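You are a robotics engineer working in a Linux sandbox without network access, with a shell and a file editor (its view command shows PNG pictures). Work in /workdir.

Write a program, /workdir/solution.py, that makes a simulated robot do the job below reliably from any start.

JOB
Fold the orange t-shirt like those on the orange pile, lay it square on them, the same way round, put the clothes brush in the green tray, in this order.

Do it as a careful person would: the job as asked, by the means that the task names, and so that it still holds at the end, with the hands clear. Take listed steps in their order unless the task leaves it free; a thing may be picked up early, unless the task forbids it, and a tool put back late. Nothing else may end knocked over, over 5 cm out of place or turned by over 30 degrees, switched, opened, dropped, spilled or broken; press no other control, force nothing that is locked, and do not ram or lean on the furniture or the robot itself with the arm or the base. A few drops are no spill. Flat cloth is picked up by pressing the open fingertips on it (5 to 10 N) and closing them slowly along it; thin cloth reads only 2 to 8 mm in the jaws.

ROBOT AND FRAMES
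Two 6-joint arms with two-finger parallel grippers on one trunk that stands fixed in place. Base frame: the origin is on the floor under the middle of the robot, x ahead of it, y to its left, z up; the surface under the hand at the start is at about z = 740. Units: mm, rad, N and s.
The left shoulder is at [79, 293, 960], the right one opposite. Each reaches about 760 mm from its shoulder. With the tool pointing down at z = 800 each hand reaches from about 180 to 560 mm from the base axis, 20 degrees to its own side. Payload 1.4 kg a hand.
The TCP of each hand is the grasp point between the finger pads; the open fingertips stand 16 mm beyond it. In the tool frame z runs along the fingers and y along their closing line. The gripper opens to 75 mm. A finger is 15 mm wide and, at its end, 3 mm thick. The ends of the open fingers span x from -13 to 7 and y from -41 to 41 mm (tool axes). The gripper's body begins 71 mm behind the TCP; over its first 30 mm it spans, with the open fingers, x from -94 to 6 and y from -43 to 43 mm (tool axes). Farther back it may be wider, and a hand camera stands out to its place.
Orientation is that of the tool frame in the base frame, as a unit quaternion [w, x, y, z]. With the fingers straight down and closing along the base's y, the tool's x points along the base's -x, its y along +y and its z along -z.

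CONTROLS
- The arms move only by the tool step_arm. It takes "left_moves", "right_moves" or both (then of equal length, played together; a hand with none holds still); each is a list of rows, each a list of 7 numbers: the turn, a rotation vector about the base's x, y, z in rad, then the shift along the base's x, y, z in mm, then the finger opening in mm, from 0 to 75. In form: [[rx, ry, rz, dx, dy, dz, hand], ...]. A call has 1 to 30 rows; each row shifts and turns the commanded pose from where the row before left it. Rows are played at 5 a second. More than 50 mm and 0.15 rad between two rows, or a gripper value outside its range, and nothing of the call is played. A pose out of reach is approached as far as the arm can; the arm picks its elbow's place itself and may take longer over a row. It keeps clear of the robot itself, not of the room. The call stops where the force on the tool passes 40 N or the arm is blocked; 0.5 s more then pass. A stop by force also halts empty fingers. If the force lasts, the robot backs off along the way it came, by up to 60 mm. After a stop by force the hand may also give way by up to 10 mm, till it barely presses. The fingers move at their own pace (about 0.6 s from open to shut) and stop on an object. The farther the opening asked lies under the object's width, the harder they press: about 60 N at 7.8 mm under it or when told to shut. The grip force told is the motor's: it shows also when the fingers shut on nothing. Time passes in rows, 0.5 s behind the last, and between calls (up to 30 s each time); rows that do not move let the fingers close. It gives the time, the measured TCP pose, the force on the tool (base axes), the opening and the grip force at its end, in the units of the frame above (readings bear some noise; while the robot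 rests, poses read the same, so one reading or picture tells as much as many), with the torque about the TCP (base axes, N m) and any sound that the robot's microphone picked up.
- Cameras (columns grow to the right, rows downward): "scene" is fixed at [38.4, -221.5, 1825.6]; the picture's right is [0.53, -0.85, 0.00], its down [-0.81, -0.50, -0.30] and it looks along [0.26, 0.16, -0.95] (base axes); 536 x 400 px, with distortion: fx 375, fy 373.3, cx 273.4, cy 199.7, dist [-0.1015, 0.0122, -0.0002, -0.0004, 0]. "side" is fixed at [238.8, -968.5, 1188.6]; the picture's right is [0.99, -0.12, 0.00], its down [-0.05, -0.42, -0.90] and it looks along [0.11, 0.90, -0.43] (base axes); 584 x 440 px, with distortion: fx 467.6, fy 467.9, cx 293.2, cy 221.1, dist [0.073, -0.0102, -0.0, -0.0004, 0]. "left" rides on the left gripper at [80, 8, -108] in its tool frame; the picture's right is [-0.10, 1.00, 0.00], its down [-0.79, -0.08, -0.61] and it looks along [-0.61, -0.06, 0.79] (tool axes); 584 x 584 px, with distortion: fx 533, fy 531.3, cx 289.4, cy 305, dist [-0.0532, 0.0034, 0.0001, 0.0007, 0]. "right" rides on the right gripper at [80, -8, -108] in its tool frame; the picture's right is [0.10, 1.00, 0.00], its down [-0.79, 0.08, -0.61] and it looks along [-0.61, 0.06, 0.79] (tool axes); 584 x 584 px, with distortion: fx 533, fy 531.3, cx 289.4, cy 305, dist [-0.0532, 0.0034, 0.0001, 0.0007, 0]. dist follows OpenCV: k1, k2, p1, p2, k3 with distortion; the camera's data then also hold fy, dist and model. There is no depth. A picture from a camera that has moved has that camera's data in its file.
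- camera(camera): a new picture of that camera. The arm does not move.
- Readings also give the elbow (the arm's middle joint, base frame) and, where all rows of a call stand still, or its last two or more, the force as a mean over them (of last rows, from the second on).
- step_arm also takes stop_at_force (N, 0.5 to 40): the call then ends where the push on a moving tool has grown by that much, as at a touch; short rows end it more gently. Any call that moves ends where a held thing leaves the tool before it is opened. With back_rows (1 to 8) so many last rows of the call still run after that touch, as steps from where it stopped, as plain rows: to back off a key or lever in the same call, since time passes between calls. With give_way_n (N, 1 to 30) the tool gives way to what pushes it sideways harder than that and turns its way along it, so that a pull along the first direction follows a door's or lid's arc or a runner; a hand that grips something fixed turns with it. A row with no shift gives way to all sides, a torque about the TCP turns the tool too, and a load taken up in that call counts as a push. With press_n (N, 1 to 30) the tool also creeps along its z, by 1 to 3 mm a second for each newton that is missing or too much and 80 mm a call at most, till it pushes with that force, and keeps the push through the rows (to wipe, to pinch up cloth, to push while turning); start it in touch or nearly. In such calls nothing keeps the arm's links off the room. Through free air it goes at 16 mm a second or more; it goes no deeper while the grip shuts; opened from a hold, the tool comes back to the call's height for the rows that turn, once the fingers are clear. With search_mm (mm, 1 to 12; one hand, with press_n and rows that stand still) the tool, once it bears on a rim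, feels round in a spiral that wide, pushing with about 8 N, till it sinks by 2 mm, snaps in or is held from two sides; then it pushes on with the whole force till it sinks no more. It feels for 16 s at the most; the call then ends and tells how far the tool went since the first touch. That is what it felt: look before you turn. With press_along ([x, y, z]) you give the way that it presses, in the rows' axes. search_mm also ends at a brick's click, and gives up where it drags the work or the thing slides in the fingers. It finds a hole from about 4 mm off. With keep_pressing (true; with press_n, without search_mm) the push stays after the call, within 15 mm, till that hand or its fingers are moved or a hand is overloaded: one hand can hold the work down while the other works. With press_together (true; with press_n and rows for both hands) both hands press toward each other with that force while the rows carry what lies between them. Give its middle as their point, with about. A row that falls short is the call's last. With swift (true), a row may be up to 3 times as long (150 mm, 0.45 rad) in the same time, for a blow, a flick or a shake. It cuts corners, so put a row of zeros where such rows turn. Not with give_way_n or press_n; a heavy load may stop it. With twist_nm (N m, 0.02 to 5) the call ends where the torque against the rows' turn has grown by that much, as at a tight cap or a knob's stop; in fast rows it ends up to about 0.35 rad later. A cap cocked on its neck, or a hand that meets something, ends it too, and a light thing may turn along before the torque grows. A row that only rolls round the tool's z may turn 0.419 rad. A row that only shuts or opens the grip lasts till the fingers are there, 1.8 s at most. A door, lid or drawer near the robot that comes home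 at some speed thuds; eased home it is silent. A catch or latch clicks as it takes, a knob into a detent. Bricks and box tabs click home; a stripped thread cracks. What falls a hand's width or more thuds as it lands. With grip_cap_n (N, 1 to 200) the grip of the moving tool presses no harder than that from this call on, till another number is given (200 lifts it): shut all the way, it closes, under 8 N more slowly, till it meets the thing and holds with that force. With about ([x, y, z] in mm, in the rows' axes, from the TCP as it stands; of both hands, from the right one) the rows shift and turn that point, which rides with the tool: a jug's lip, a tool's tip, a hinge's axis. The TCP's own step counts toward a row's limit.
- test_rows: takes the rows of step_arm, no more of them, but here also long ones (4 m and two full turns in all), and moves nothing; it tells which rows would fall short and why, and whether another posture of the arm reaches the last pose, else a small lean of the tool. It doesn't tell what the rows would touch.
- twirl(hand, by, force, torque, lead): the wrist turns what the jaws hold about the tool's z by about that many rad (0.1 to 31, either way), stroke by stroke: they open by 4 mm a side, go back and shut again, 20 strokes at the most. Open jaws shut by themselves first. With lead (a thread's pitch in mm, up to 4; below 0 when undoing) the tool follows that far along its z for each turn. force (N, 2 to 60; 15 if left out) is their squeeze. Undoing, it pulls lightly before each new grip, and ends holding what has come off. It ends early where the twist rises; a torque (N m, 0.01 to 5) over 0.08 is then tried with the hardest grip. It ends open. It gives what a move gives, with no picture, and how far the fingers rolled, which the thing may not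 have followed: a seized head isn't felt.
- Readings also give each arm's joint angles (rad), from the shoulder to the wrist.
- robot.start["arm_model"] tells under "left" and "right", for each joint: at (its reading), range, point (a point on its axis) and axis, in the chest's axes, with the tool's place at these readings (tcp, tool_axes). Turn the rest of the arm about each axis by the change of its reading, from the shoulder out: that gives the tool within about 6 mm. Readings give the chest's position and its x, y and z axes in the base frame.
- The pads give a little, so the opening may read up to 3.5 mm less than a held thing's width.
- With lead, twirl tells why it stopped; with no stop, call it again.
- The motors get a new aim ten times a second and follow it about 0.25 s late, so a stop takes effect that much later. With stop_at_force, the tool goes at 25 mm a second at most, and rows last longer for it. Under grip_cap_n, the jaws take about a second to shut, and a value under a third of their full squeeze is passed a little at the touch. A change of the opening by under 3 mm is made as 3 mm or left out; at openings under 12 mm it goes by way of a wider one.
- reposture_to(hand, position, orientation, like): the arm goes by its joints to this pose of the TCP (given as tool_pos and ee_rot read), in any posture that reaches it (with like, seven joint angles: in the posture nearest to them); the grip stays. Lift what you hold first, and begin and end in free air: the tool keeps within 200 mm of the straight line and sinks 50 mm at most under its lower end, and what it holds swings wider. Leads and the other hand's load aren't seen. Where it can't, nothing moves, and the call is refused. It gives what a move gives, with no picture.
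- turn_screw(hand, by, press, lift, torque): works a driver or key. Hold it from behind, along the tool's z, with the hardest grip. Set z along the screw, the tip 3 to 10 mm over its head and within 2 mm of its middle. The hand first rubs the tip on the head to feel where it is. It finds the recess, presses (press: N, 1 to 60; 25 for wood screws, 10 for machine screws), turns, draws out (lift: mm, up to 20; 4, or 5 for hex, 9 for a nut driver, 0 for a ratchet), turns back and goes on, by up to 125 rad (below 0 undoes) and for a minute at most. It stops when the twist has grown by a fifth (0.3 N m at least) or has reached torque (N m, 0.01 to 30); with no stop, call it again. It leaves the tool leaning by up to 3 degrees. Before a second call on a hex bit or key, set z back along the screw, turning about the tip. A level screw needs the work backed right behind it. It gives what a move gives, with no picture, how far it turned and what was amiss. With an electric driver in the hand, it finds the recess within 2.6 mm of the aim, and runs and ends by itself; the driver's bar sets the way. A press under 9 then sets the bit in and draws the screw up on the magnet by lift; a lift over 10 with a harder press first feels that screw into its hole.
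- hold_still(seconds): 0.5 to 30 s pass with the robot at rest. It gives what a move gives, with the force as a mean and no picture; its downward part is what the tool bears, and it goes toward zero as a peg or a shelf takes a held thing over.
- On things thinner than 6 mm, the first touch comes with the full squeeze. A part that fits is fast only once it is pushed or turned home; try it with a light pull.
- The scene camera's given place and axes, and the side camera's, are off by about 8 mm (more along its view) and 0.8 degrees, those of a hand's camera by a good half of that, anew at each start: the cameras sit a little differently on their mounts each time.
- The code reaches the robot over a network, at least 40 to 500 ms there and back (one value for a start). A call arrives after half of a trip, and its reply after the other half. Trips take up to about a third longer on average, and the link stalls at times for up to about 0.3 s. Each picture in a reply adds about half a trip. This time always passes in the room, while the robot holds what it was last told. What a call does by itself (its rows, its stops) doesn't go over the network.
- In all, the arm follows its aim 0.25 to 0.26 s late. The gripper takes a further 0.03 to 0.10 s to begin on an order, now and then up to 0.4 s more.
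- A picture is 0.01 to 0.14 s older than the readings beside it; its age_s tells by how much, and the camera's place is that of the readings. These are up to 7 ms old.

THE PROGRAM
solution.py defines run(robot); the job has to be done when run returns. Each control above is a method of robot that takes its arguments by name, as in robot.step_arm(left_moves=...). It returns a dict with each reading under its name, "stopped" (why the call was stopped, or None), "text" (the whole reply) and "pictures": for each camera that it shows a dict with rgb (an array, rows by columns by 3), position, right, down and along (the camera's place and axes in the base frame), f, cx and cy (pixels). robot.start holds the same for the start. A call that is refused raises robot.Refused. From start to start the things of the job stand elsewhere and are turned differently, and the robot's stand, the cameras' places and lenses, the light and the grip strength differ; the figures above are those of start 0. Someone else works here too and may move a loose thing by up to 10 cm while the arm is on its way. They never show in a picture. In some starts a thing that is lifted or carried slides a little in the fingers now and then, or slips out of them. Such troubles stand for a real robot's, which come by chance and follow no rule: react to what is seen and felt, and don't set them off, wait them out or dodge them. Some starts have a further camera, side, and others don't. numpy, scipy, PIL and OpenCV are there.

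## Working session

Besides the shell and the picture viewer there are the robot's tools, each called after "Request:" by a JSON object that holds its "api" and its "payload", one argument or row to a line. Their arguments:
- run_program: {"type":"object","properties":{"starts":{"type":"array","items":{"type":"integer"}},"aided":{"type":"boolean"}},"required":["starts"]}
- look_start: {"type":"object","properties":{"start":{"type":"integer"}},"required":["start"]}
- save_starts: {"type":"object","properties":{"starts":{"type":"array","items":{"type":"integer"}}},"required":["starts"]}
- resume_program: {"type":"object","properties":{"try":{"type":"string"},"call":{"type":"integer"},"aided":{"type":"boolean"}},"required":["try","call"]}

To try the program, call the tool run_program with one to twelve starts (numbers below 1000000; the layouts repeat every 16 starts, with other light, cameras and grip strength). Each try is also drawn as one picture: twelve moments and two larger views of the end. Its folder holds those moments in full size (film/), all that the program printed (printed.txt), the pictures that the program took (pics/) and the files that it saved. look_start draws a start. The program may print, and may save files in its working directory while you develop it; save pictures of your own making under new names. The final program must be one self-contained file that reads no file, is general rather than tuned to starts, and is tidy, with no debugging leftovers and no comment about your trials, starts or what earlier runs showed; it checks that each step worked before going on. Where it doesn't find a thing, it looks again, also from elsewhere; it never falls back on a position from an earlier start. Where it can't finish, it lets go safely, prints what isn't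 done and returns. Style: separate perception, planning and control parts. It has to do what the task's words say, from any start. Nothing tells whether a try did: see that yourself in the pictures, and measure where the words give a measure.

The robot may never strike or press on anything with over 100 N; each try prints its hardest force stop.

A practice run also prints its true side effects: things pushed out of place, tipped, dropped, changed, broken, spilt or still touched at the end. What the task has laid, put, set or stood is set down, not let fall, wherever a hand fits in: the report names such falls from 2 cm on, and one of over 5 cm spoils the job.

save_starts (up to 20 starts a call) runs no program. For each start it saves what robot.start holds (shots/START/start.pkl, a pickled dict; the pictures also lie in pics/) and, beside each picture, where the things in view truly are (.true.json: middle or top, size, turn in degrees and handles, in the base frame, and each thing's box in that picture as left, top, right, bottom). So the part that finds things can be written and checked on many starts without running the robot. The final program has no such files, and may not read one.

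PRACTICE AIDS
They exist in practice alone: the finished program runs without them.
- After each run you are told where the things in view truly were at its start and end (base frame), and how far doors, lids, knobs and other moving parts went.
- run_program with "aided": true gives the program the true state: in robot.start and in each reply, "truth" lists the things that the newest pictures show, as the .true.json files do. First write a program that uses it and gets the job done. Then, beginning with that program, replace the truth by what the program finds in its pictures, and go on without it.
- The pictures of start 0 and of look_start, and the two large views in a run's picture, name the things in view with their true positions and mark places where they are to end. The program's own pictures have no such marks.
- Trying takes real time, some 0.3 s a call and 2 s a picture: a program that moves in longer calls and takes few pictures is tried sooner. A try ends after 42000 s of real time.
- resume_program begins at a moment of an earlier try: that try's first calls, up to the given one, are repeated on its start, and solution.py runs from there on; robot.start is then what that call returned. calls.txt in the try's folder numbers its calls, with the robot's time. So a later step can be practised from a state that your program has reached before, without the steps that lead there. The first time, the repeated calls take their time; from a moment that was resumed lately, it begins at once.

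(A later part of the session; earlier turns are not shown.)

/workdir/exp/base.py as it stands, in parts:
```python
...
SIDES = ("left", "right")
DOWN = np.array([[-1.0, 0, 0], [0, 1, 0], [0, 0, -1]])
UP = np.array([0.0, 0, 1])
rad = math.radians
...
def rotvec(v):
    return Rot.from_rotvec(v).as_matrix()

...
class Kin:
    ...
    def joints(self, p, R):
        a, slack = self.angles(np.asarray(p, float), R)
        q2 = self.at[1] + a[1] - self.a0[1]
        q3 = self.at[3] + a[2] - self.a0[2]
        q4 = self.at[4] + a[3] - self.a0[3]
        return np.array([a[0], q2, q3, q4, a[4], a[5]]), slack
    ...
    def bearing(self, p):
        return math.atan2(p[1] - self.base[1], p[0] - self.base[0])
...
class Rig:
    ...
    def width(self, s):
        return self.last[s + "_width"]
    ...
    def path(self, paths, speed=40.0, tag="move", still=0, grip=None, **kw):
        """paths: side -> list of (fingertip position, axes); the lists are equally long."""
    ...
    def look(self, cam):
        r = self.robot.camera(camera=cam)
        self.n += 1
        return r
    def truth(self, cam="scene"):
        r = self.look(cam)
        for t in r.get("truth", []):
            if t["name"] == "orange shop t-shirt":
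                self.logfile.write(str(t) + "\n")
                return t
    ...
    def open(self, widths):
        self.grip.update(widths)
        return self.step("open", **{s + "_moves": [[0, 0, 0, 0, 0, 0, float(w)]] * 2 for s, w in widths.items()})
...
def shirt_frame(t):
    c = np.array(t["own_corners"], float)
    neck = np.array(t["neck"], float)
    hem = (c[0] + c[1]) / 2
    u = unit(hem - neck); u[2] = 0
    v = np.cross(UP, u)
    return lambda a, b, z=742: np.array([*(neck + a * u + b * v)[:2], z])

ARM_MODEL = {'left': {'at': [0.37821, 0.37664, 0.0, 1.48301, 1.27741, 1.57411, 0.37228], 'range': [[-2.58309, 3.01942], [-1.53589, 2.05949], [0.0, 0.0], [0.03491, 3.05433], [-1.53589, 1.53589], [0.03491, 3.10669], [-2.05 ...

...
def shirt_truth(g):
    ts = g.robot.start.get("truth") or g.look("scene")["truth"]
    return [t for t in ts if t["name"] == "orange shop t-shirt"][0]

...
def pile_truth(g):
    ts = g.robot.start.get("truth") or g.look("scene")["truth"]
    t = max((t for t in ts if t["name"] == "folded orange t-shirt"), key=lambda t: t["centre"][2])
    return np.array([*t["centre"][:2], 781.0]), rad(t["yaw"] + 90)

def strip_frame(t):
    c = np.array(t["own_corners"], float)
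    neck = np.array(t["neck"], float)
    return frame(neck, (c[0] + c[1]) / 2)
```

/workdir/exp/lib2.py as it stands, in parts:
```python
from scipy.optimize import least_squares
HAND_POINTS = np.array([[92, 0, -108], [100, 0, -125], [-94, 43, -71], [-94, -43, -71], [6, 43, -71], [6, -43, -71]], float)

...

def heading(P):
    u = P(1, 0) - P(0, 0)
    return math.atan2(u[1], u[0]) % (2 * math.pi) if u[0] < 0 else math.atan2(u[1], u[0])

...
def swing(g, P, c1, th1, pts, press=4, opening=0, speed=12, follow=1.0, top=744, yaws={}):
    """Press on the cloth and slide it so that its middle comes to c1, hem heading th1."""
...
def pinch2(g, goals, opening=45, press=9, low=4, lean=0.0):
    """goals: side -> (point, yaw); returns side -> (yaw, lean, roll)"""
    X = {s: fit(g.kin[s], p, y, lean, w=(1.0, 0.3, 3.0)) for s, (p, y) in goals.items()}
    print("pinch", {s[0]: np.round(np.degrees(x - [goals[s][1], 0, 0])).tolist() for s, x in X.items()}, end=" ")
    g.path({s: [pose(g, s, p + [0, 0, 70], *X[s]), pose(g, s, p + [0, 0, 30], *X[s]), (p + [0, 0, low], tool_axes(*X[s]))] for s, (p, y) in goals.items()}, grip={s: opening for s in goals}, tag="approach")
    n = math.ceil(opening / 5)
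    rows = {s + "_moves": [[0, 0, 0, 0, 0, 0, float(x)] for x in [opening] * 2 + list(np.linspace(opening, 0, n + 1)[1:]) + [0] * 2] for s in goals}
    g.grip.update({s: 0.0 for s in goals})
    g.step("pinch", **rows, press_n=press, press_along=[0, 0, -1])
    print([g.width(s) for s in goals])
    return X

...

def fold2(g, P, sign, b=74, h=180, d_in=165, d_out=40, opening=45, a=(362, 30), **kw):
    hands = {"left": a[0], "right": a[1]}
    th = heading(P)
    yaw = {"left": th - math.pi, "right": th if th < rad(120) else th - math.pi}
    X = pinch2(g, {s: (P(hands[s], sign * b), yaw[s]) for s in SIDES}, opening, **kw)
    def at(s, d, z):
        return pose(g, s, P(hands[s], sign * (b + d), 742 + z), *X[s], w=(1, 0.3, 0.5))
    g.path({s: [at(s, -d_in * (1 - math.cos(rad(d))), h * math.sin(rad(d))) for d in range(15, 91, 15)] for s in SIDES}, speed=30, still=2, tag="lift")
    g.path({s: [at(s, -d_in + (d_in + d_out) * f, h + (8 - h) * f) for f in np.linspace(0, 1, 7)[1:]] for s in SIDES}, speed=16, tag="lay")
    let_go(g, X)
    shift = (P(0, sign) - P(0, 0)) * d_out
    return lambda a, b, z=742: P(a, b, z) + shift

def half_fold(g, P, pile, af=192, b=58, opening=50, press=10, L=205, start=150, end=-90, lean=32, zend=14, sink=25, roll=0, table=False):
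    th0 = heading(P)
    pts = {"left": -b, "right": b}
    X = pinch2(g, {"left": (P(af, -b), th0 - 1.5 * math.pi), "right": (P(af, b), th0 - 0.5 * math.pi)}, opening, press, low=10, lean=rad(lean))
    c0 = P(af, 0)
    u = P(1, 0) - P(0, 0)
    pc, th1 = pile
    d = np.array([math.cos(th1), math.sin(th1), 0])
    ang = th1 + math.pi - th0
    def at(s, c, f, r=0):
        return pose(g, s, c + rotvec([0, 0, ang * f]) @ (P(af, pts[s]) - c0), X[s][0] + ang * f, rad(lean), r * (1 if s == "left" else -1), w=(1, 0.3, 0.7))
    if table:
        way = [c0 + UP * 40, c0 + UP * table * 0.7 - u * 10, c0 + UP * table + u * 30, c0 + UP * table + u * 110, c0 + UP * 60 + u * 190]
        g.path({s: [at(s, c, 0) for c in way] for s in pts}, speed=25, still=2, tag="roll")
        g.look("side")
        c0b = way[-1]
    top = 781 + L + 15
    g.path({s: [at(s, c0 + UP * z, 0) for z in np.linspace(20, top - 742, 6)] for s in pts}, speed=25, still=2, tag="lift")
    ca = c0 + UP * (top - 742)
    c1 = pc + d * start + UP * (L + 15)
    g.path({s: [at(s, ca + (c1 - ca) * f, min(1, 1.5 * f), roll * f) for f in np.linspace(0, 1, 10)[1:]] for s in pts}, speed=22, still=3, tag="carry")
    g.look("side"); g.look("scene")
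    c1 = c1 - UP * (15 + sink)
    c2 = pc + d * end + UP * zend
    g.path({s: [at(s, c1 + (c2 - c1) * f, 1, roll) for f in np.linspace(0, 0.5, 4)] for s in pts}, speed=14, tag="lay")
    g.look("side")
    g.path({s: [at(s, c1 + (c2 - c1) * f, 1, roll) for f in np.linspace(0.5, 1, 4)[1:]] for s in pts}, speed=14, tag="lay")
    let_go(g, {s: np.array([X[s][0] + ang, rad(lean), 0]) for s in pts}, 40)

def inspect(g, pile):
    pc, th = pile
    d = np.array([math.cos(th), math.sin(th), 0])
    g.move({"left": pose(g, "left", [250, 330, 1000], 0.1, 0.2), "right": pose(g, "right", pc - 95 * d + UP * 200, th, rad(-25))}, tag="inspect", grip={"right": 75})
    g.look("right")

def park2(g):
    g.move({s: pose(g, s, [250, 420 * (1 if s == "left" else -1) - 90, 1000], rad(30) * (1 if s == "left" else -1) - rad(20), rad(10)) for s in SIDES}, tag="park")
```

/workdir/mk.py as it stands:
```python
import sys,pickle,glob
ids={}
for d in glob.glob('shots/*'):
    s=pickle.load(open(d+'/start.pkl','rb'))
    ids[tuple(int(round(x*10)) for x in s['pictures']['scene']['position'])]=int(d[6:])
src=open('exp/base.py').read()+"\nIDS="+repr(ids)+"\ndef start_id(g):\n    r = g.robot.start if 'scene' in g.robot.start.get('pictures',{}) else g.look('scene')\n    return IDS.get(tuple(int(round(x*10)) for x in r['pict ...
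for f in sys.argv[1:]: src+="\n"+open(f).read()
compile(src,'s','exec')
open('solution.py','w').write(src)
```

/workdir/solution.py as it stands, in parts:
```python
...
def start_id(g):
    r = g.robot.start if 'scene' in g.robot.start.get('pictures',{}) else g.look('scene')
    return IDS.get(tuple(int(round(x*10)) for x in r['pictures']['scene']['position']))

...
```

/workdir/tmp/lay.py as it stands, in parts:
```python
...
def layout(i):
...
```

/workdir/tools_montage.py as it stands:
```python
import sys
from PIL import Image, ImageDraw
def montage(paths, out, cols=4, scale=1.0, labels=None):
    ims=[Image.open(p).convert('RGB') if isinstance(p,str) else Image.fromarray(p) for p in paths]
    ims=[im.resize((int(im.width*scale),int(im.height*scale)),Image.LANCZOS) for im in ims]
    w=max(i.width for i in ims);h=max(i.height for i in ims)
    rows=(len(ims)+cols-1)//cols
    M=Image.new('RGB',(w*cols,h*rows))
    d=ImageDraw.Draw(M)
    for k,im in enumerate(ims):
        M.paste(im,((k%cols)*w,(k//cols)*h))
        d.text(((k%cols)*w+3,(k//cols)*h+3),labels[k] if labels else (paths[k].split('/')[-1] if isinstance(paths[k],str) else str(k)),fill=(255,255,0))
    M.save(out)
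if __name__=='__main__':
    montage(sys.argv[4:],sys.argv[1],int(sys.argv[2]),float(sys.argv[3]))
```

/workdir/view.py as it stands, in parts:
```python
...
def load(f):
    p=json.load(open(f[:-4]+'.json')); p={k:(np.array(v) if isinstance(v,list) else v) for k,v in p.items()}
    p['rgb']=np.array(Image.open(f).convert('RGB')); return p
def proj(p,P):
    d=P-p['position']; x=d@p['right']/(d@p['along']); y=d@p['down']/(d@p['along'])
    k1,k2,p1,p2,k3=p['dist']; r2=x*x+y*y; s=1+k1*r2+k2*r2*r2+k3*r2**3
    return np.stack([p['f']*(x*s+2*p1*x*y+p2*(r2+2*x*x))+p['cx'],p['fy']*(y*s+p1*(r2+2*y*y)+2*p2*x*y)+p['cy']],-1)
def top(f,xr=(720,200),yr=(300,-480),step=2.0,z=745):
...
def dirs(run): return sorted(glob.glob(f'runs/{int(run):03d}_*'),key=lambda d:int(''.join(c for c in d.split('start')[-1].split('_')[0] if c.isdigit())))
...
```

```bash
cd /workdir && cat > v2.py <<'E'
"""v2.py RUN spec... : one row per start; spec like scene:2 (top-down), side:-1 (crop at pile), right:-1 (top-down at pile)"""
import sys,glob,json,numpy as np,cv2
from view import load,proj,top,dirs
from tools_montage import montage
sys.path.insert(0,'tmp'); from lay import layout
def crop(f,c,half,size):
    p=load(f); uv=proj(p,np.array(c,float)); d=(np.array(c)-p['position'])@p['along']; r=half*p['f']/d
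    M=np.array([[size/2/r,0,size/2-uv[0]*size/2/r],[0,size/2/r,size/2-uv[1]*size/2/r]])
    return cv2.warpAffine(p['rgb'],M,(size,size),flags=cv2.INTER_CUBIC)
S=int(__import__('os').environ.get('S',240))
ims=[];lab=[]
only=__import__('os').environ.get('ONLY')
for d in dirs(sys.argv[1]):
    n=int(''.join(c for c in d.split('start')[-1].split('_')[0] if c.isdigit()))
    if only and str(n) not in only.split(','): continue
    L=layout(n%16); pl=L['folded orange t-shirt']; pc=np.array(pl['centre']); sc=np.array(L['orange shop t-shirt']['centre'])
    for sp in sys.argv[2:]:
        cam,i,*mode=sp.split(':'); fs=sorted(glob.glob(d+f'/pics/*{cam}.png'))
        try: f=fs[int(i)]
        except IndexError: ims.append(np.zeros((S,S,3),np.uint8)); lab.append(''); continue
        if mode==['raw']: im=cv2.resize(load(f)['rgb'],(S,S))
        elif cam=='side': im=crop(f,pc+([70,0,110] if mode else [0,0,10]),190 if mode else 150,S)
        elif cam=='scene' and not mode: im=top(f,(760,240),(sc[1]+240,sc[1]-280),520/S)[:S,:S]
        else:
            im=top(f,(pc[0]+160,pc[0]-160),(pc[1]+160,pc[1]-160),320/S,z=795)[:S,:S].copy()
            th=np.radians(pl['yaw']+90); R=np.array([[np.cos(th),-np.sin(th)],[np.sin(th),np.cos(th)]])
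            q=np.array([[99.5,90],[99.5,-90],[-99.5,-90],[-99.5,90]])@R.T
            cv2.polylines(im,[np.round((160-q[:,::-1])*S/320).astype(np.int32)],True,(0,255,255),1)
        ims.append(im); lab.append(f'{n} {f.split("/")[-1][:3]}')
n=len(sys.argv)-2
montage(ims,'tmp/a.png',n*int(__import__('os').environ.get('K',1)),1,lab)
E
S=250 python3 v2.py 12 scene:2 scene:3 side:1:h side:2:h side:-1 right:-1
```

```text
(no output)
```

View /workdir/tmp/a.png

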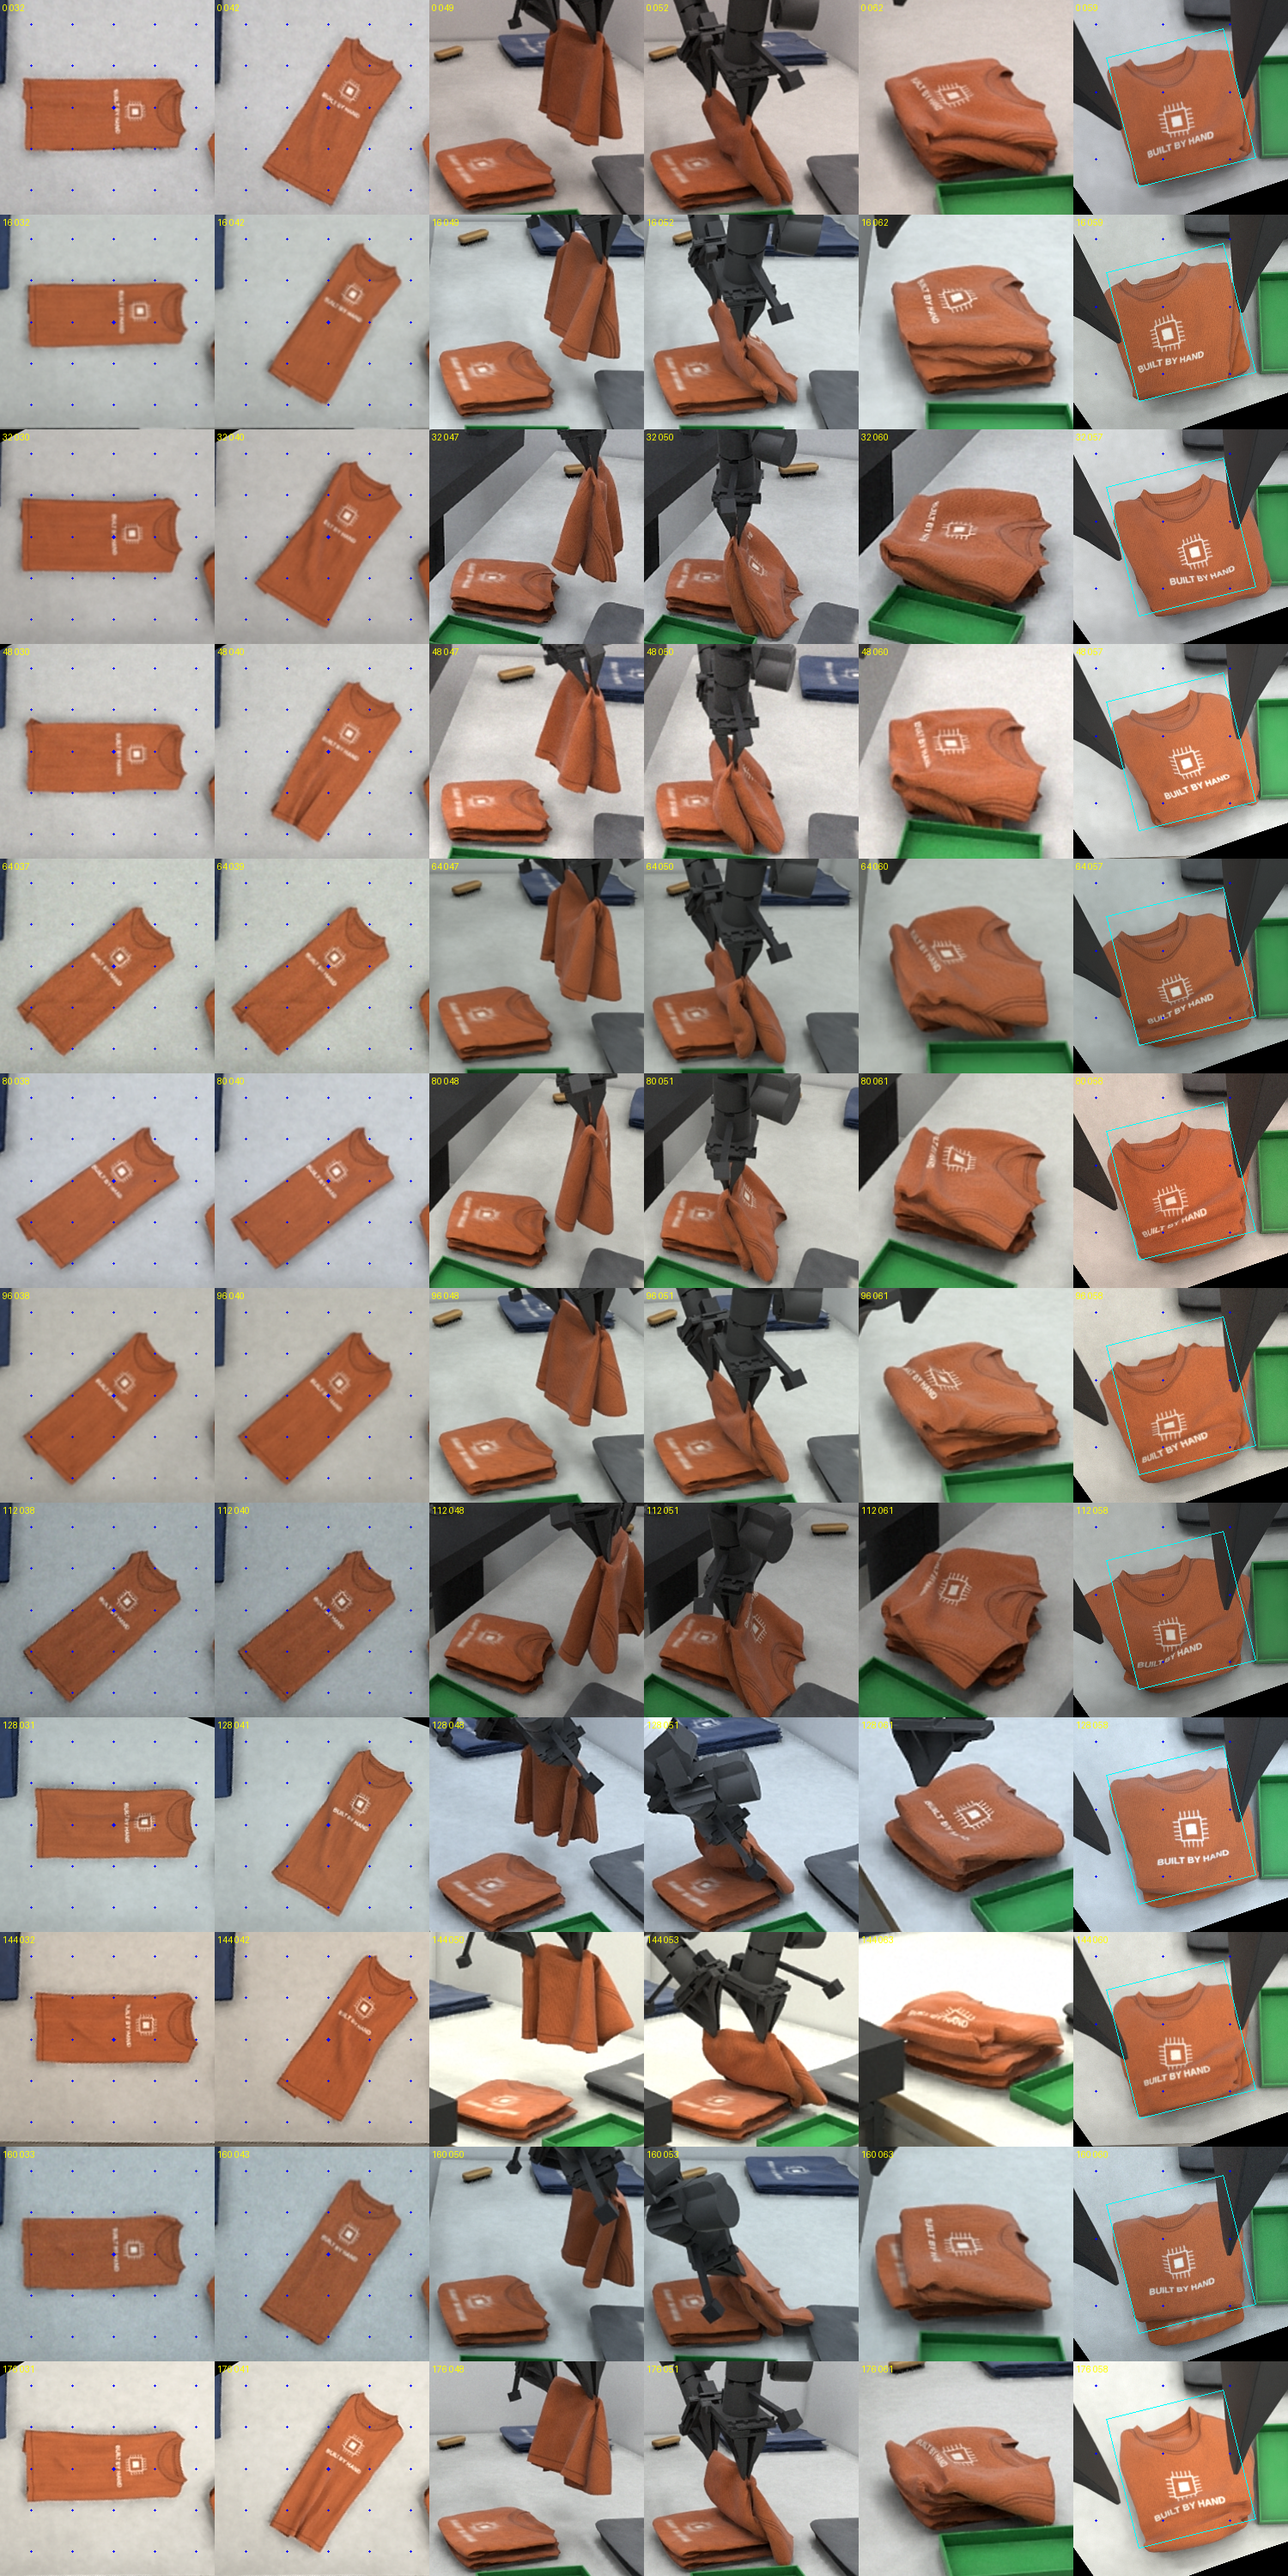

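```bash
cd /workdir
for s in 144 0 16; do grep -v "^{" runs/012_start$s/log.txt | tail -12 | cut -c1-330; echo; done; grep -h "^{" runs/012_start*/log.txt | python3 -c "
import sys,ast
for i,l in enumerate(sys.stdin):
    if i%4==3: t=ast.literal_eval(l); print(t['top_z'],t['lies_open'],end=' | ')"
```

```text
[33] carry t=116.5 | l tip=[ 511.  -244.9 1007.1] err=[-1  1  6] 1d F=[-6  5 -1] w=4.6 | r tip=[ 528.2 -334.5 1000.3] err=[-5 -1 -1] 1d F=[3 0 1] w=6.1
[36] lay t=121.3 | l tip=[ 400.3 -278.3  878.7] err=[ 5 -3  0] 1d F=[-6  9 -1] w=4.6 | r tip=[ 419.6 -365.2  878. ] err=[ 2 -3  0] 1d F=[4 0 1] w=6.0
[38] lay t=125.3 STOP=stopped in row 12 (left hand): the force on the tool passed its limit at 50 N (the reading | l tip=[ 286.4 -272.2  793.8] err=[ 7 30  0] 7d F=[-3 15  3] w=4.6 | r tip=[ 316.6 -389.6  797.8] err=[15  1  3] 6d F=[  0 -19   3] w=4.8
      NOTE stops so far: 1, the hardest at 50 N
[39] open t=126.7 | l tip=[ 284.6 -272.5  792.3] F=[1 1 2] w=39.6 | r tip=[ 316.2 -393.   797.9] F=[-3 -2 -2] w=39.8
      NOTE stops so far: 1, the hardest at 50 N
[40] up t=128.2 | l tip=[ 285.  -273.1  878.4] err=[ 0 -1 -4] 0d F=[ 3 -8  0] w=39.8 | r tip=[ 315.5 -389.7  886.2] err=[-1  3 -2] 1d F=[ 1  0 -3] w=39.8
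      NOTE stops so far: 1, the hardest at 50 N
[41] inspect t=132.2 | l tip=[ 249.2  331.  1001.8] err=[-1  1  2] 1d F=[-2 -1 -2] w=39.8 | r tip=[ 285.  -350.2  981.9] err=[ 0 -1  1] 0d F=[ 0  0 -2] w=74.8
      NOTE stops so far: 1, the hardest at 50 N
[43] park t=135.0 | l tip=[ 249.5  328.8 1000.1] err=[-1 -1  0] 1d F=[ 1 -1  1] w=39.8 | r tip=[ 247.3 -508.8 1001. ] err=[-3  1  1] 0d F=[-3  3 -3] w=74.8
      NOTE stops so far: 1, the hardest at 50 N

[27] up t=96.5 | l tip=[340.3  45.8 837.3] err=[ 1 -1  1] 1d F=[ 3 -3 -1] w=75.0 | r tip=[578.9 -66.4 833.1] err=[0 1 1] 1d F=[-5 -1 -2] w=0.0
[28] park t=100.3 | l tip=[248.6 330.8 999.7] err=[-1  1  0] 1d F=[ 0 -1 -2] w=75.0 | r tip=[ 251.5 -509.2 1001.2] err=[2 1 1] 1d F=[-2  3 -2] w=0.0
[30] approach t=105.7 | l tip=[505.2  40.  755.4] err=[1 0 3] 1d F=[1 0 1] w=50.0 | r tip=[443.  -61.1 753.1] err=[-2 -1  1] 0d F=[-2  0  2] w=49.7
[31] pinch t=110.3 | l tip=[504.   34.4 746.6] F=[-4  4 11] w=4.8 | r tip=[451.7 -52.3 740.4] F=[-4 -2 12] w=4.8
[32] lift t=114.0 | l tip=[501.6  43.4 987.7] err=[ -2   3 -13] 2d F=[ 6 -4  2] w=4.6 | r tip=[436.1 -65.9 990.7] err=[ -8  -6 -10] 2d F=[-2  1 -2] w=4.8
[33] carry t=119.3 | l tip=[ 510.  -231.8  999. ] err=[ 1  2 -2] 1d F=[ 3 -3  1] w=4.5 | r tip=[ 531.9 -346.5 1000.7] err=[-5  0  0] 1d F=[1 0 1] w=4.6
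[36] lay t=124.3 | l tip=[ 394.1 -264.4  885.3] err=[ 2 -2  7] 1d F=[ 1 -1  1] w=4.5 | r tip=[ 425.2 -375.4  877.7] err=[5 0 0] 1d F=[4 0 0] w=4.6
[38] lay t=128.2 | l tip=[ 281.7 -270.5  792.2] err=[ 6 20 -2] 5d F=[ 0 12 10] w=4.5 | r tip=[ 315.5 -404.9  798.2] err=[11 -1  3] 3d F=[  4 -12  10] w=4.6
[39] open t=129.6 | l tip=[ 277.4 -273.1  788.1] F=[-3 16  4] w=40.3 | r tip=[ 306.1 -411.9  798.5] F=[-2 -7  3] w=39.6
[40] up t=131.3 | l tip=[ 275.4 -289.9  878.4] err=[ -2 -16   0] 4d F=[ 0  2 -3] w=40.5 | r tip=[ 303.3 -407.3  884.9] err=[-3  4 -4] 2d F=[ 2 -1 -3] w=39.6
[41] inspect t=135.3 | l tip=[ 249.   330.3 1002. ] err=[-1  0  2] 1d F=[-1 -2 -2] w=40.5 | r tip=[ 285.7 -346.9  981.5] err=[1 2 0] 1d F=[ 4 -1  0] w=74.6
[43] park t=138.5 | l tip=[ 251.4  329.1 1000.7] err=[ 1 -1  1] 1d F=[-1  1 -3] w=40.5 | r tip=[ 247.4 -509.5 1001.8] err=[-3  0  2] 0d F=[-3  3 -2] w=74.6

[27] up t=90.3 | l tip=[339.7  44.4 836.9] err=[ 0 -2  0] 1d F=[ 2 -1 -1] w=74.5 | r tip=[580.4 -67.1 837.8] err=[1 1 3] 1d F=[-7 -3  0] w=0.0
[28] park t=93.9 | l tip=[ 249.9  332.3 1001.6] err=[0 2 2] 0d F=[ 0 -1 -1] w=74.5 | r tip=[ 250.3 -510.  1001.2] err=[0 0 1] 0d F=[ 0  1 -2] w=0.0
[30] approach t=98.7 | l tip=[503.1  38.4 753. ] err=[0 1 1] 1d F=[-8  2  1] w=49.6 | r tip=[442.  -63.7 750.6] err=[-2 -1 -1] 1d F=[ 0 -1  2] w=50.2
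[31] pinch t=107.5 | l tip=[502.3  33.3 746.5] F=[-2  2 12] w=6.4 | r tip=[449.6 -53.6 739.5] F=[-2 -3 12] w=4.3
[32] lift t=110.8 | l tip=[499.7  40.5 986.9] err=[ -3   3 -14] 1d F=[-1 -1 -2] w=6.1 | r tip=[438.5 -69.  991.5] err=[-5 -6 -9] 2d F=[-1  1 -2] w=4.3
[33] carry t=116.0 | l tip=[ 511.7 -232.8 1000.4] err=[3 1 0] 1d F=[ 0 -1 -2] w=4.6 | r tip=[ 531.1 -347.2 1000.5] err=[-5 -1  0] 2d F=[-3  2  0] w=4.1
[36] lay t=119.9 | l tip=[ 394.3 -263.8  884.5] err=[ 2 -1  6] 1d F=[0 2 1] w=4.6 | r tip=[ 422.8 -375.4  877.6] err=[3 0 0] 1d F=[2 0 0] w=4.1
[38] lay t=123.1 | l tip=[ 278.3 -270.8  792.5] err=[ 3 20 -2] 5d F=[-3 19 13] w=4.6 | r tip=[ 315.8 -403.7  797.1] err=[12  0  2] 3d F=[  4 -16   6] w=4.1
[39] open t=124.3 | l tip=[ 275.8 -274.2  790.3] F=[-2 13  4] w=39.4 | r tip=[ 308.7 -410.1  796.9] F=[-2 -5  2] w=40.3
[40] up t=125.8 | l tip=[ 274.6 -289.7  879.5] err=[ -1 -15  -1] 3d F=[-2  5 -3] w=39.4 | r tip=[ 304.8 -406.3  883.8] err=[-4  3 -3] 1d F=[ 0 -1 -3] w=40.3
[41] inspect t=129.6 | l tip=[ 250.4  331.6 1001. ] err=[0 2 1] 0d F=[-2 -1 -3] w=39.4 | r tip=[ 286.7 -347.8  983.1] err=[2 1 2] 1d F=[-3  0 -2] w=75.1
[43] park t=132.4 | l tip=[ 249.9  329.1 1000.6] err=[ 0 -1  1] 1d F=[2 1 1] w=39.4 | r tip=[ 247.3 -509.1  999.1] err=[-3  1 -1] 0d F=[-3  3 -4] w=75.1

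814.0 0.33 | 820.0 0.33 | 821.0 0.31 | 821.0 0.3 | 813.0 0.31 | 816.0 0.3 | 818.0 0.32 | 815.0 0.35 | 819.0 0.32 | 815.0 0.33 | 821.0 0.3 | 817.0 0.3 | 
```

```bash
cd /workdir && python3 - <<'E'
import numpy as np,cv2
from view import load,proj
from tools_montage import montage
out=[]
for f in ['runs/012_start0/pics/062_side.png','runs/012_start0/pics/042_scene.png','runs/012_start32/pics/060_side.png']:
    p=load(f); im=cv2.resize(p['rgb'],None,fx=1.1,fy=1.1)
    for z,col in ((875,(0,255,0)),(825,(255,0,0))):
        q=proj(p,np.array([[160,520,z],[160,-520,z],[-130,-520,z],[-130,520,z]],float))*1.1
        cv2.polylines(im,[q.astype(np.int32)],True,col,1)
    out.append(im)
montage(out,'tmp/a.png',3,1)
E
```

```text
(no output)
```

View /workdir/tmp/a.png

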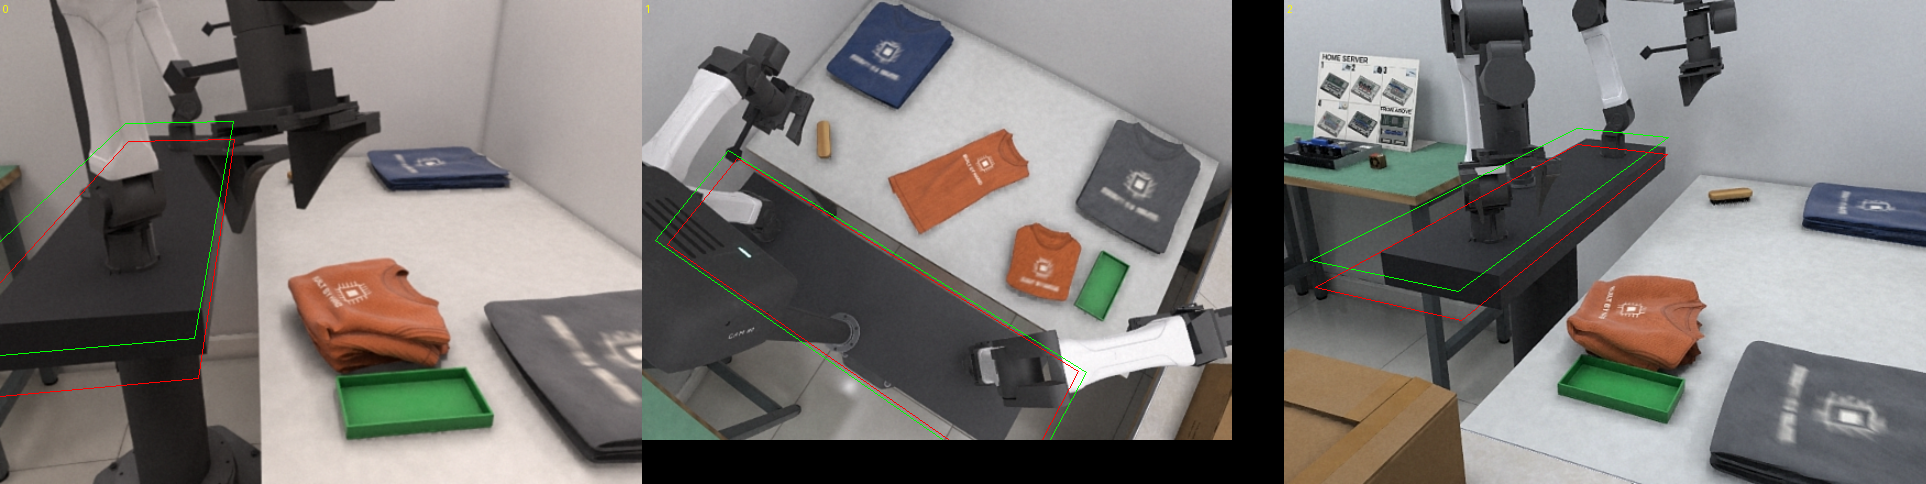

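```bash
cd /workdir
python3 - <<'E'
s=open('exp/lib2.py').read()
i=s.index('HAND_POINTS'); j=s.index('def heading')
s=s[:i]+'''HAND_POINTS = np.array([[80, 0, -108], [-82, 31, -83], [-82, -31, -83], [-6, 31, -83], [-6, -31, -83], [-44, 0, -135], [-44, 0, -175]], float)
HAND_RADII = np.array([22, 15, 15, 15, 15, 38, 42], float)

def tool_axes(yaw=0.0, lean=0.0, roll=0.0):
    cy, sy, cl, sl, cr, sr = math.cos(yaw), math.sin(yaw), math.cos(lean), math.sin(lean), math.cos(roll), math.sin(roll)
    return np.array([[cy, -sy, 0], [sy, cy, 0], [0, 0, 1]]) @ np.array([[1, 0, 0], [0, cr, -sr], [0, sr, cr]]) @ np.array([[cl, 0, -sl], [0, 1, 0], [sl, 0, cl]]) @ DOWN

def hand_balls(tip, R):
    return tip + (HAND_POINTS - [0, 0, 16]) @ R.T

def margins(k, tip, R, other=None):
    p = tip - 16 * R[:, 2]
    q, slack = k.joints(p, R)
    balls = hand_balls(tip, R)
    low = balls[:, 2] - HAND_RADII - 740 + 4
    deck = np.linalg.norm(np.maximum(0, np.c_[balls[:, 0] - 155, abs(balls[:, 1]) - 460, balls[:, 2] - 870]), axis=1) - HAND_RADII - 20
    gap = [] if other is None else (np.linalg.norm(balls[:, None] - other[None], axis=2) - HAND_RADII[:, None] - HAND_RADII[None] - 6).min(1)
    return np.array([slack - 4, 200 * (1.50 - abs(q[3])), 200 * (1.45 - abs(q[4])), 200 * (2.0 - abs(q[5])), 200 * (3.0 - q[2]), 200 * (2.0 - q[1]), 200 * (q[1] + 1.4), *low, *deck, *gap])

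def fit(k, tip, yaw, lean=0.0, roll=0.0, w=(1.0, 0.3, 1.0), want=8.0, other=None, guess=None):
    """(yaw, lean, roll) nearest to the wished ones that reaches tip."""
    x0 = np.array([yaw, lean, roll]); w = np.array(w)
    def res(x):
        return np.r_[w * (x - x0), 0.2 * np.maximum(0, want - margins(k, tip, tool_axes(*x), other))]
    if not res(x0).any():
        return x0
    b = k.bearing(tip)
    starts = [np.array([np.clip(yaw, b - 1.8, b + 1.8), lean, roll]), np.array([np.clip(yaw, b - 0.8, b + 0.8), 0.7, 0.0])] if guess is None else [guess]
    return min((least_squares(res, s, max_nfev=40) for s in starts), key=lambda r: r.cost).x

def pose(g, s, tip, yaw, lean=0.0, roll=0.0, **kw):
    tip = np.array(tip, float)
    return tip, tool_axes(*fit(g.kin[s], tip, yaw, lean, roll, **kw))

def pair(g, goals, w=(0.7, 1.0, 0.7), show=None):
    """goals: list of {side: (tip, yaw, lean, roll)}"""
    out = {s: [] for s in SIDES}
    for goal in goals:
        other = None
        for s in SIDES:
            tip, *wish = goal[s]
            x = fit(g.kin[s], tip, *wish, w=w, other=other)
            m = margins(g.kin[s], tip, tool_axes(*x), other)
            if m.min() < 0: print("   !! fit", s, np.round(tip), m.argmin(), round(m.min()))
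            other = hand_balls(tip, tool_axes(*x))
            out[s].append((tip, tool_axes(*x)))
            if show and goal is goals[-1]: print(show, s[0], np.round(np.degrees(x)), end=" ")
    return out

'''+s[j:]
i=s.index('def half_fold'); j=s.index('def inspect')
s=s[:i]+'''def hang(g, tag, d):
    t = g.truth()
    m = (g.tip("left") + g.tip("right")) / 2
    F = np.array([d, np.cross(UP, d), UP])
    print(tag, np.round((np.array(t["own_corners"] + [t["neck"]]) - m) @ F.T).astype(int).tolist())

def half_fold(g, P, pile, af=192, b=50, opening=50, press=10, L=205, start=130, end=-88, lean=34, zend=22, sink=20, roll=30, toe=0, more=0, squeeze=0, lab=False):
    th0 = heading(P)
    pts = {"left": -b, "right": b}
    sg = {"left": 1, "right": -1}
    yaw = {s: th0 - math.pi - sg[s] * rad(90 - toe) for s in SIDES}
    X = pinch2(g, {s: (P(af, pts[s]), yaw[s]) for s in SIDES}, opening, press, low=10, lean=rad(lean))
    c0 = P(af, 0)
    half = np.linalg.norm((g.tip("left") - g.tip("right"))[:2]) / 2
    pc, th1 = pile
    d = np.array([math.cos(th1), math.sin(th1), 0])
    ang = th1 + math.pi - th0
    def at(c, f, r=0, more=0, sq=0, toe=0):
        v = rotvec([0, 0, ang * f]) @ (P(0, -1) - P(0, 0))
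        return {s: (c + sg[s] * (half - sq) * v, yaw[s] + ang * f + sg[s] * rad(toe), rad(lean + more), sg[s] * rad(r)) for s in SIDES}
    top = 781 + L + 15
    g.path(pair(g, [at(c0 + UP * (20 + (top - 762) * f), 0, 0, more * f, squeeze * f) for f in np.linspace(0, 1, 6)]), speed=25, tag="lift")
    ca = c0 + UP * (top - 742)
    c1 = pc + d * start + UP * (L + 15)
    g.path(pair(g, [at(ca + (c1 - ca) * f, min(1, 1.5 * f), roll * f, more, squeeze) for f in np.linspace(0, 1, 10)[1:]], show="far"), speed=22, still=3, tag="carry")
    g.look("side"); hang(g, "hang", d)
    if lab:
        for kw in (dict(r=0), dict(r=0, more=25), dict(r=0, sq=10, more=8), dict(r=50)):
            g.path(pair(g, [at(c1, 1, **kw)]), still=4, tag="lab"); hang(g, kw, d)
        g.path(pair(g, [at(c1, 1, roll, more, squeeze)]), still=2, tag="lab")
    c1 = c1 - UP * (15 + sink)
    c2 = pc + d * end + UP * zend
    g.path(pair(g, [at(c1 + (c2 - c1) * f, 1, roll, more * min(1, 2.5 - 2.5 * f), squeeze) for f in np.linspace(0, 1, 8)], show="near"), speed=14, tag="lay")
    g.open({s: 30 for s in SIDES})
    g.path(pair(g, [{s: (v[0] + sg[s] * np.cross(UP, d) * 20 * f, *v[1:]) for s, v in at(c2 + UP * 80 * f - d * 25 * f * roll / 45, 1, roll * (1 - f)).items()} for f in (0.3, 1)]), speed=20, tag="up")
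    print()

'''+s[j:]
s=s.replace('''def fold2(g, P, sign, b=74, h=180, d_in=165, d_out=40, opening=45, a=(362, 30), **kw):''','''def fold2(g, P, sign, b=74, h=180, d_in=165, d_out=40, opening=45, a=(362, 30), taper=0, **kw):
    bs = {"left": b - taper, "right": b}''').replace("P(hands[s], sign * b), yaw[s])","P(hands[s], sign * bs[s]), yaw[s])").replace("sign * (b + d)","sign * (bs[s] + d)")
s=s.replace('''    print("pinch", {s[0]: np.round(np.degrees(x - [goals[s][1], 0, 0])).tolist() for s, x in X.items()}, end=" ")\n''','').replace("print([g.width(s) for s in goals])",'print([g.width(s) for s in goals], end=" ")')
s=s.replace("pc - 95 * d + UP * 200, th, rad(-25)","pc - 95 * d + UP * 215 - np.cross(UP, d) * 8, th, rad(-15)")
open('exp/lib2.py','w').write(s)
E
cat > exp/e9.py <<'E'
def run(robot):
    g = Rig(robot)
    t = shirt_truth(g)
    P = shirt_frame(t)
    pile = pile_truth(g)
    k = start_id(g) // 16
    yc = t["centre"][1]
    V = [dict(h=dict(lab=True)), dict(h=dict(b=60, lab=True)), dict(h=dict(b=40, lean=41, lab=True)), dict(h=dict(more=22)),
         dict(h=dict(toe=20, lean=37)), dict(h=dict(toe=20, lean=37, more=18, opening=68, press=12)), dict(taper=10), dict(h=dict(af=182, opening=65, b=42, lean=40)),
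         dict(h=dict(start=108, sink=5, roll=45)), dict(h=dict(start=175, sink=45, roll=45, more=15))][k]
    P = swing(g, P, (500, yc - 15), rad(95), {"left": (320, 110), "right": (50, -100)})
    park2(g); P = strip_frame(g.truth())
    b = 56
    P = fold2(g, P, 1, b=b, h=180, d_in=150, taper=V.get("taper", 0))
    P = fold2(g, P, -1, b=b, h=2 * b + 32, d_in=2 * b + 17, taper=V.get("taper", 0))
    park2(g); P = strip_frame(g.truth())
    P = swing(g, P, (470, yc - 50), rad(160), {"left": (335, 0), "right": (70, 0)}, top=750, opening={"left": 75, "right": 0}, yaws={"left": heading(P) - math.pi})
    park2(g); P = strip_frame(g.truth())
    half_fold(g, P, pile, **V.get("h", {}))
    inspect(g, pile)
    park2(g); g.truth()
    g.look("side")
E
python3 mk.py exp/lib2.py exp/e9.py && python3 tmp/dry.py 0 32 64 112 128 144 8 4 3 | grep -v "^hang\|^{" | sed 's/hang .*//; s/\[0.0, 0.0\] //g'
```

```text
--- 0
far l [-84.  45.  47.] far r [ 94.  31. -30.] 
near l [-76.  34.  30.] near r [ 77.  23. -26.] 
clock 129 cpu 1.8
--- 32
far l [-81.  51.  44.] far r [ 91.  37. -30.] 
near l [-76.  41.  30.] near r [ 67.  37. -24.] 
clock 129 cpu 1.6
--- 64
far l [-69.  53.  43.] far r [ 84.  37. -30.] 
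near l [-67.  39.  27.] near r [ 70.  32. -21.] 
clock 117 cpu 1.3
--- 112
far l [-82.  50.  44.] far r [ 92.  37. -30.] 
near l [-76.  40.  30.] near r [ 68.  36. -24.] 
clock 118 cpu 1.5
--- 128
far l [-82.  40.  53.] far r [ 93.  31. -46.] 
near l [-77.  34.  32.] near r [ 66.  36. -27.] 
clock 117 cpu 1.4
--- 144
far l [-78.  51.  48.] far r [ 89.  45. -46.] 
near l [-77.  34.  32.] near r [ 66.  36. -27.] 
clock 121 cpu 1.3
--- 8
far l [-98.  42.  49.] far r [ 86.  34. -30.] 
near l [-100.   36.   22.] near r [78. 25. -8.] 
clock 128 cpu 1.7
--- 4
   !! fit left [ 603. -301. 1001.] 0 -17
far l [-93.  58.  94.] far r [ 86.  35. -33.]    !! reach left carry -17
   !! fit left [ 603. -301. 1001.] 0 -17
   !! reach left lab -17
   !! fit left [ 603. -301. 1001.] 0 -18
   !! reach left lab -18
   !! fit left [ 604. -311. 1001.] 0 -26
   !! reach left lab -26
   !! fit left [ 603. -301. 1001.] 0 -17
   !! reach left lab -24
   !! fit left [ 603. -301. 1001.] 0 -17
   !! reach left lab -17
   !! fit left [ 603. -301.  966.] 0 -16
near l [-90.  40.  36.] near r [ 78.  29. -29.]    !! reach left lay -17

clock 130 cpu 2.3
--- 3
far l [-87.  39.  47.] far r [ 94.  34. -30.] 
near l [-86.  34.  30.] near r [ 94.  34. -30.] 
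clock 130 cpu 1.7
```

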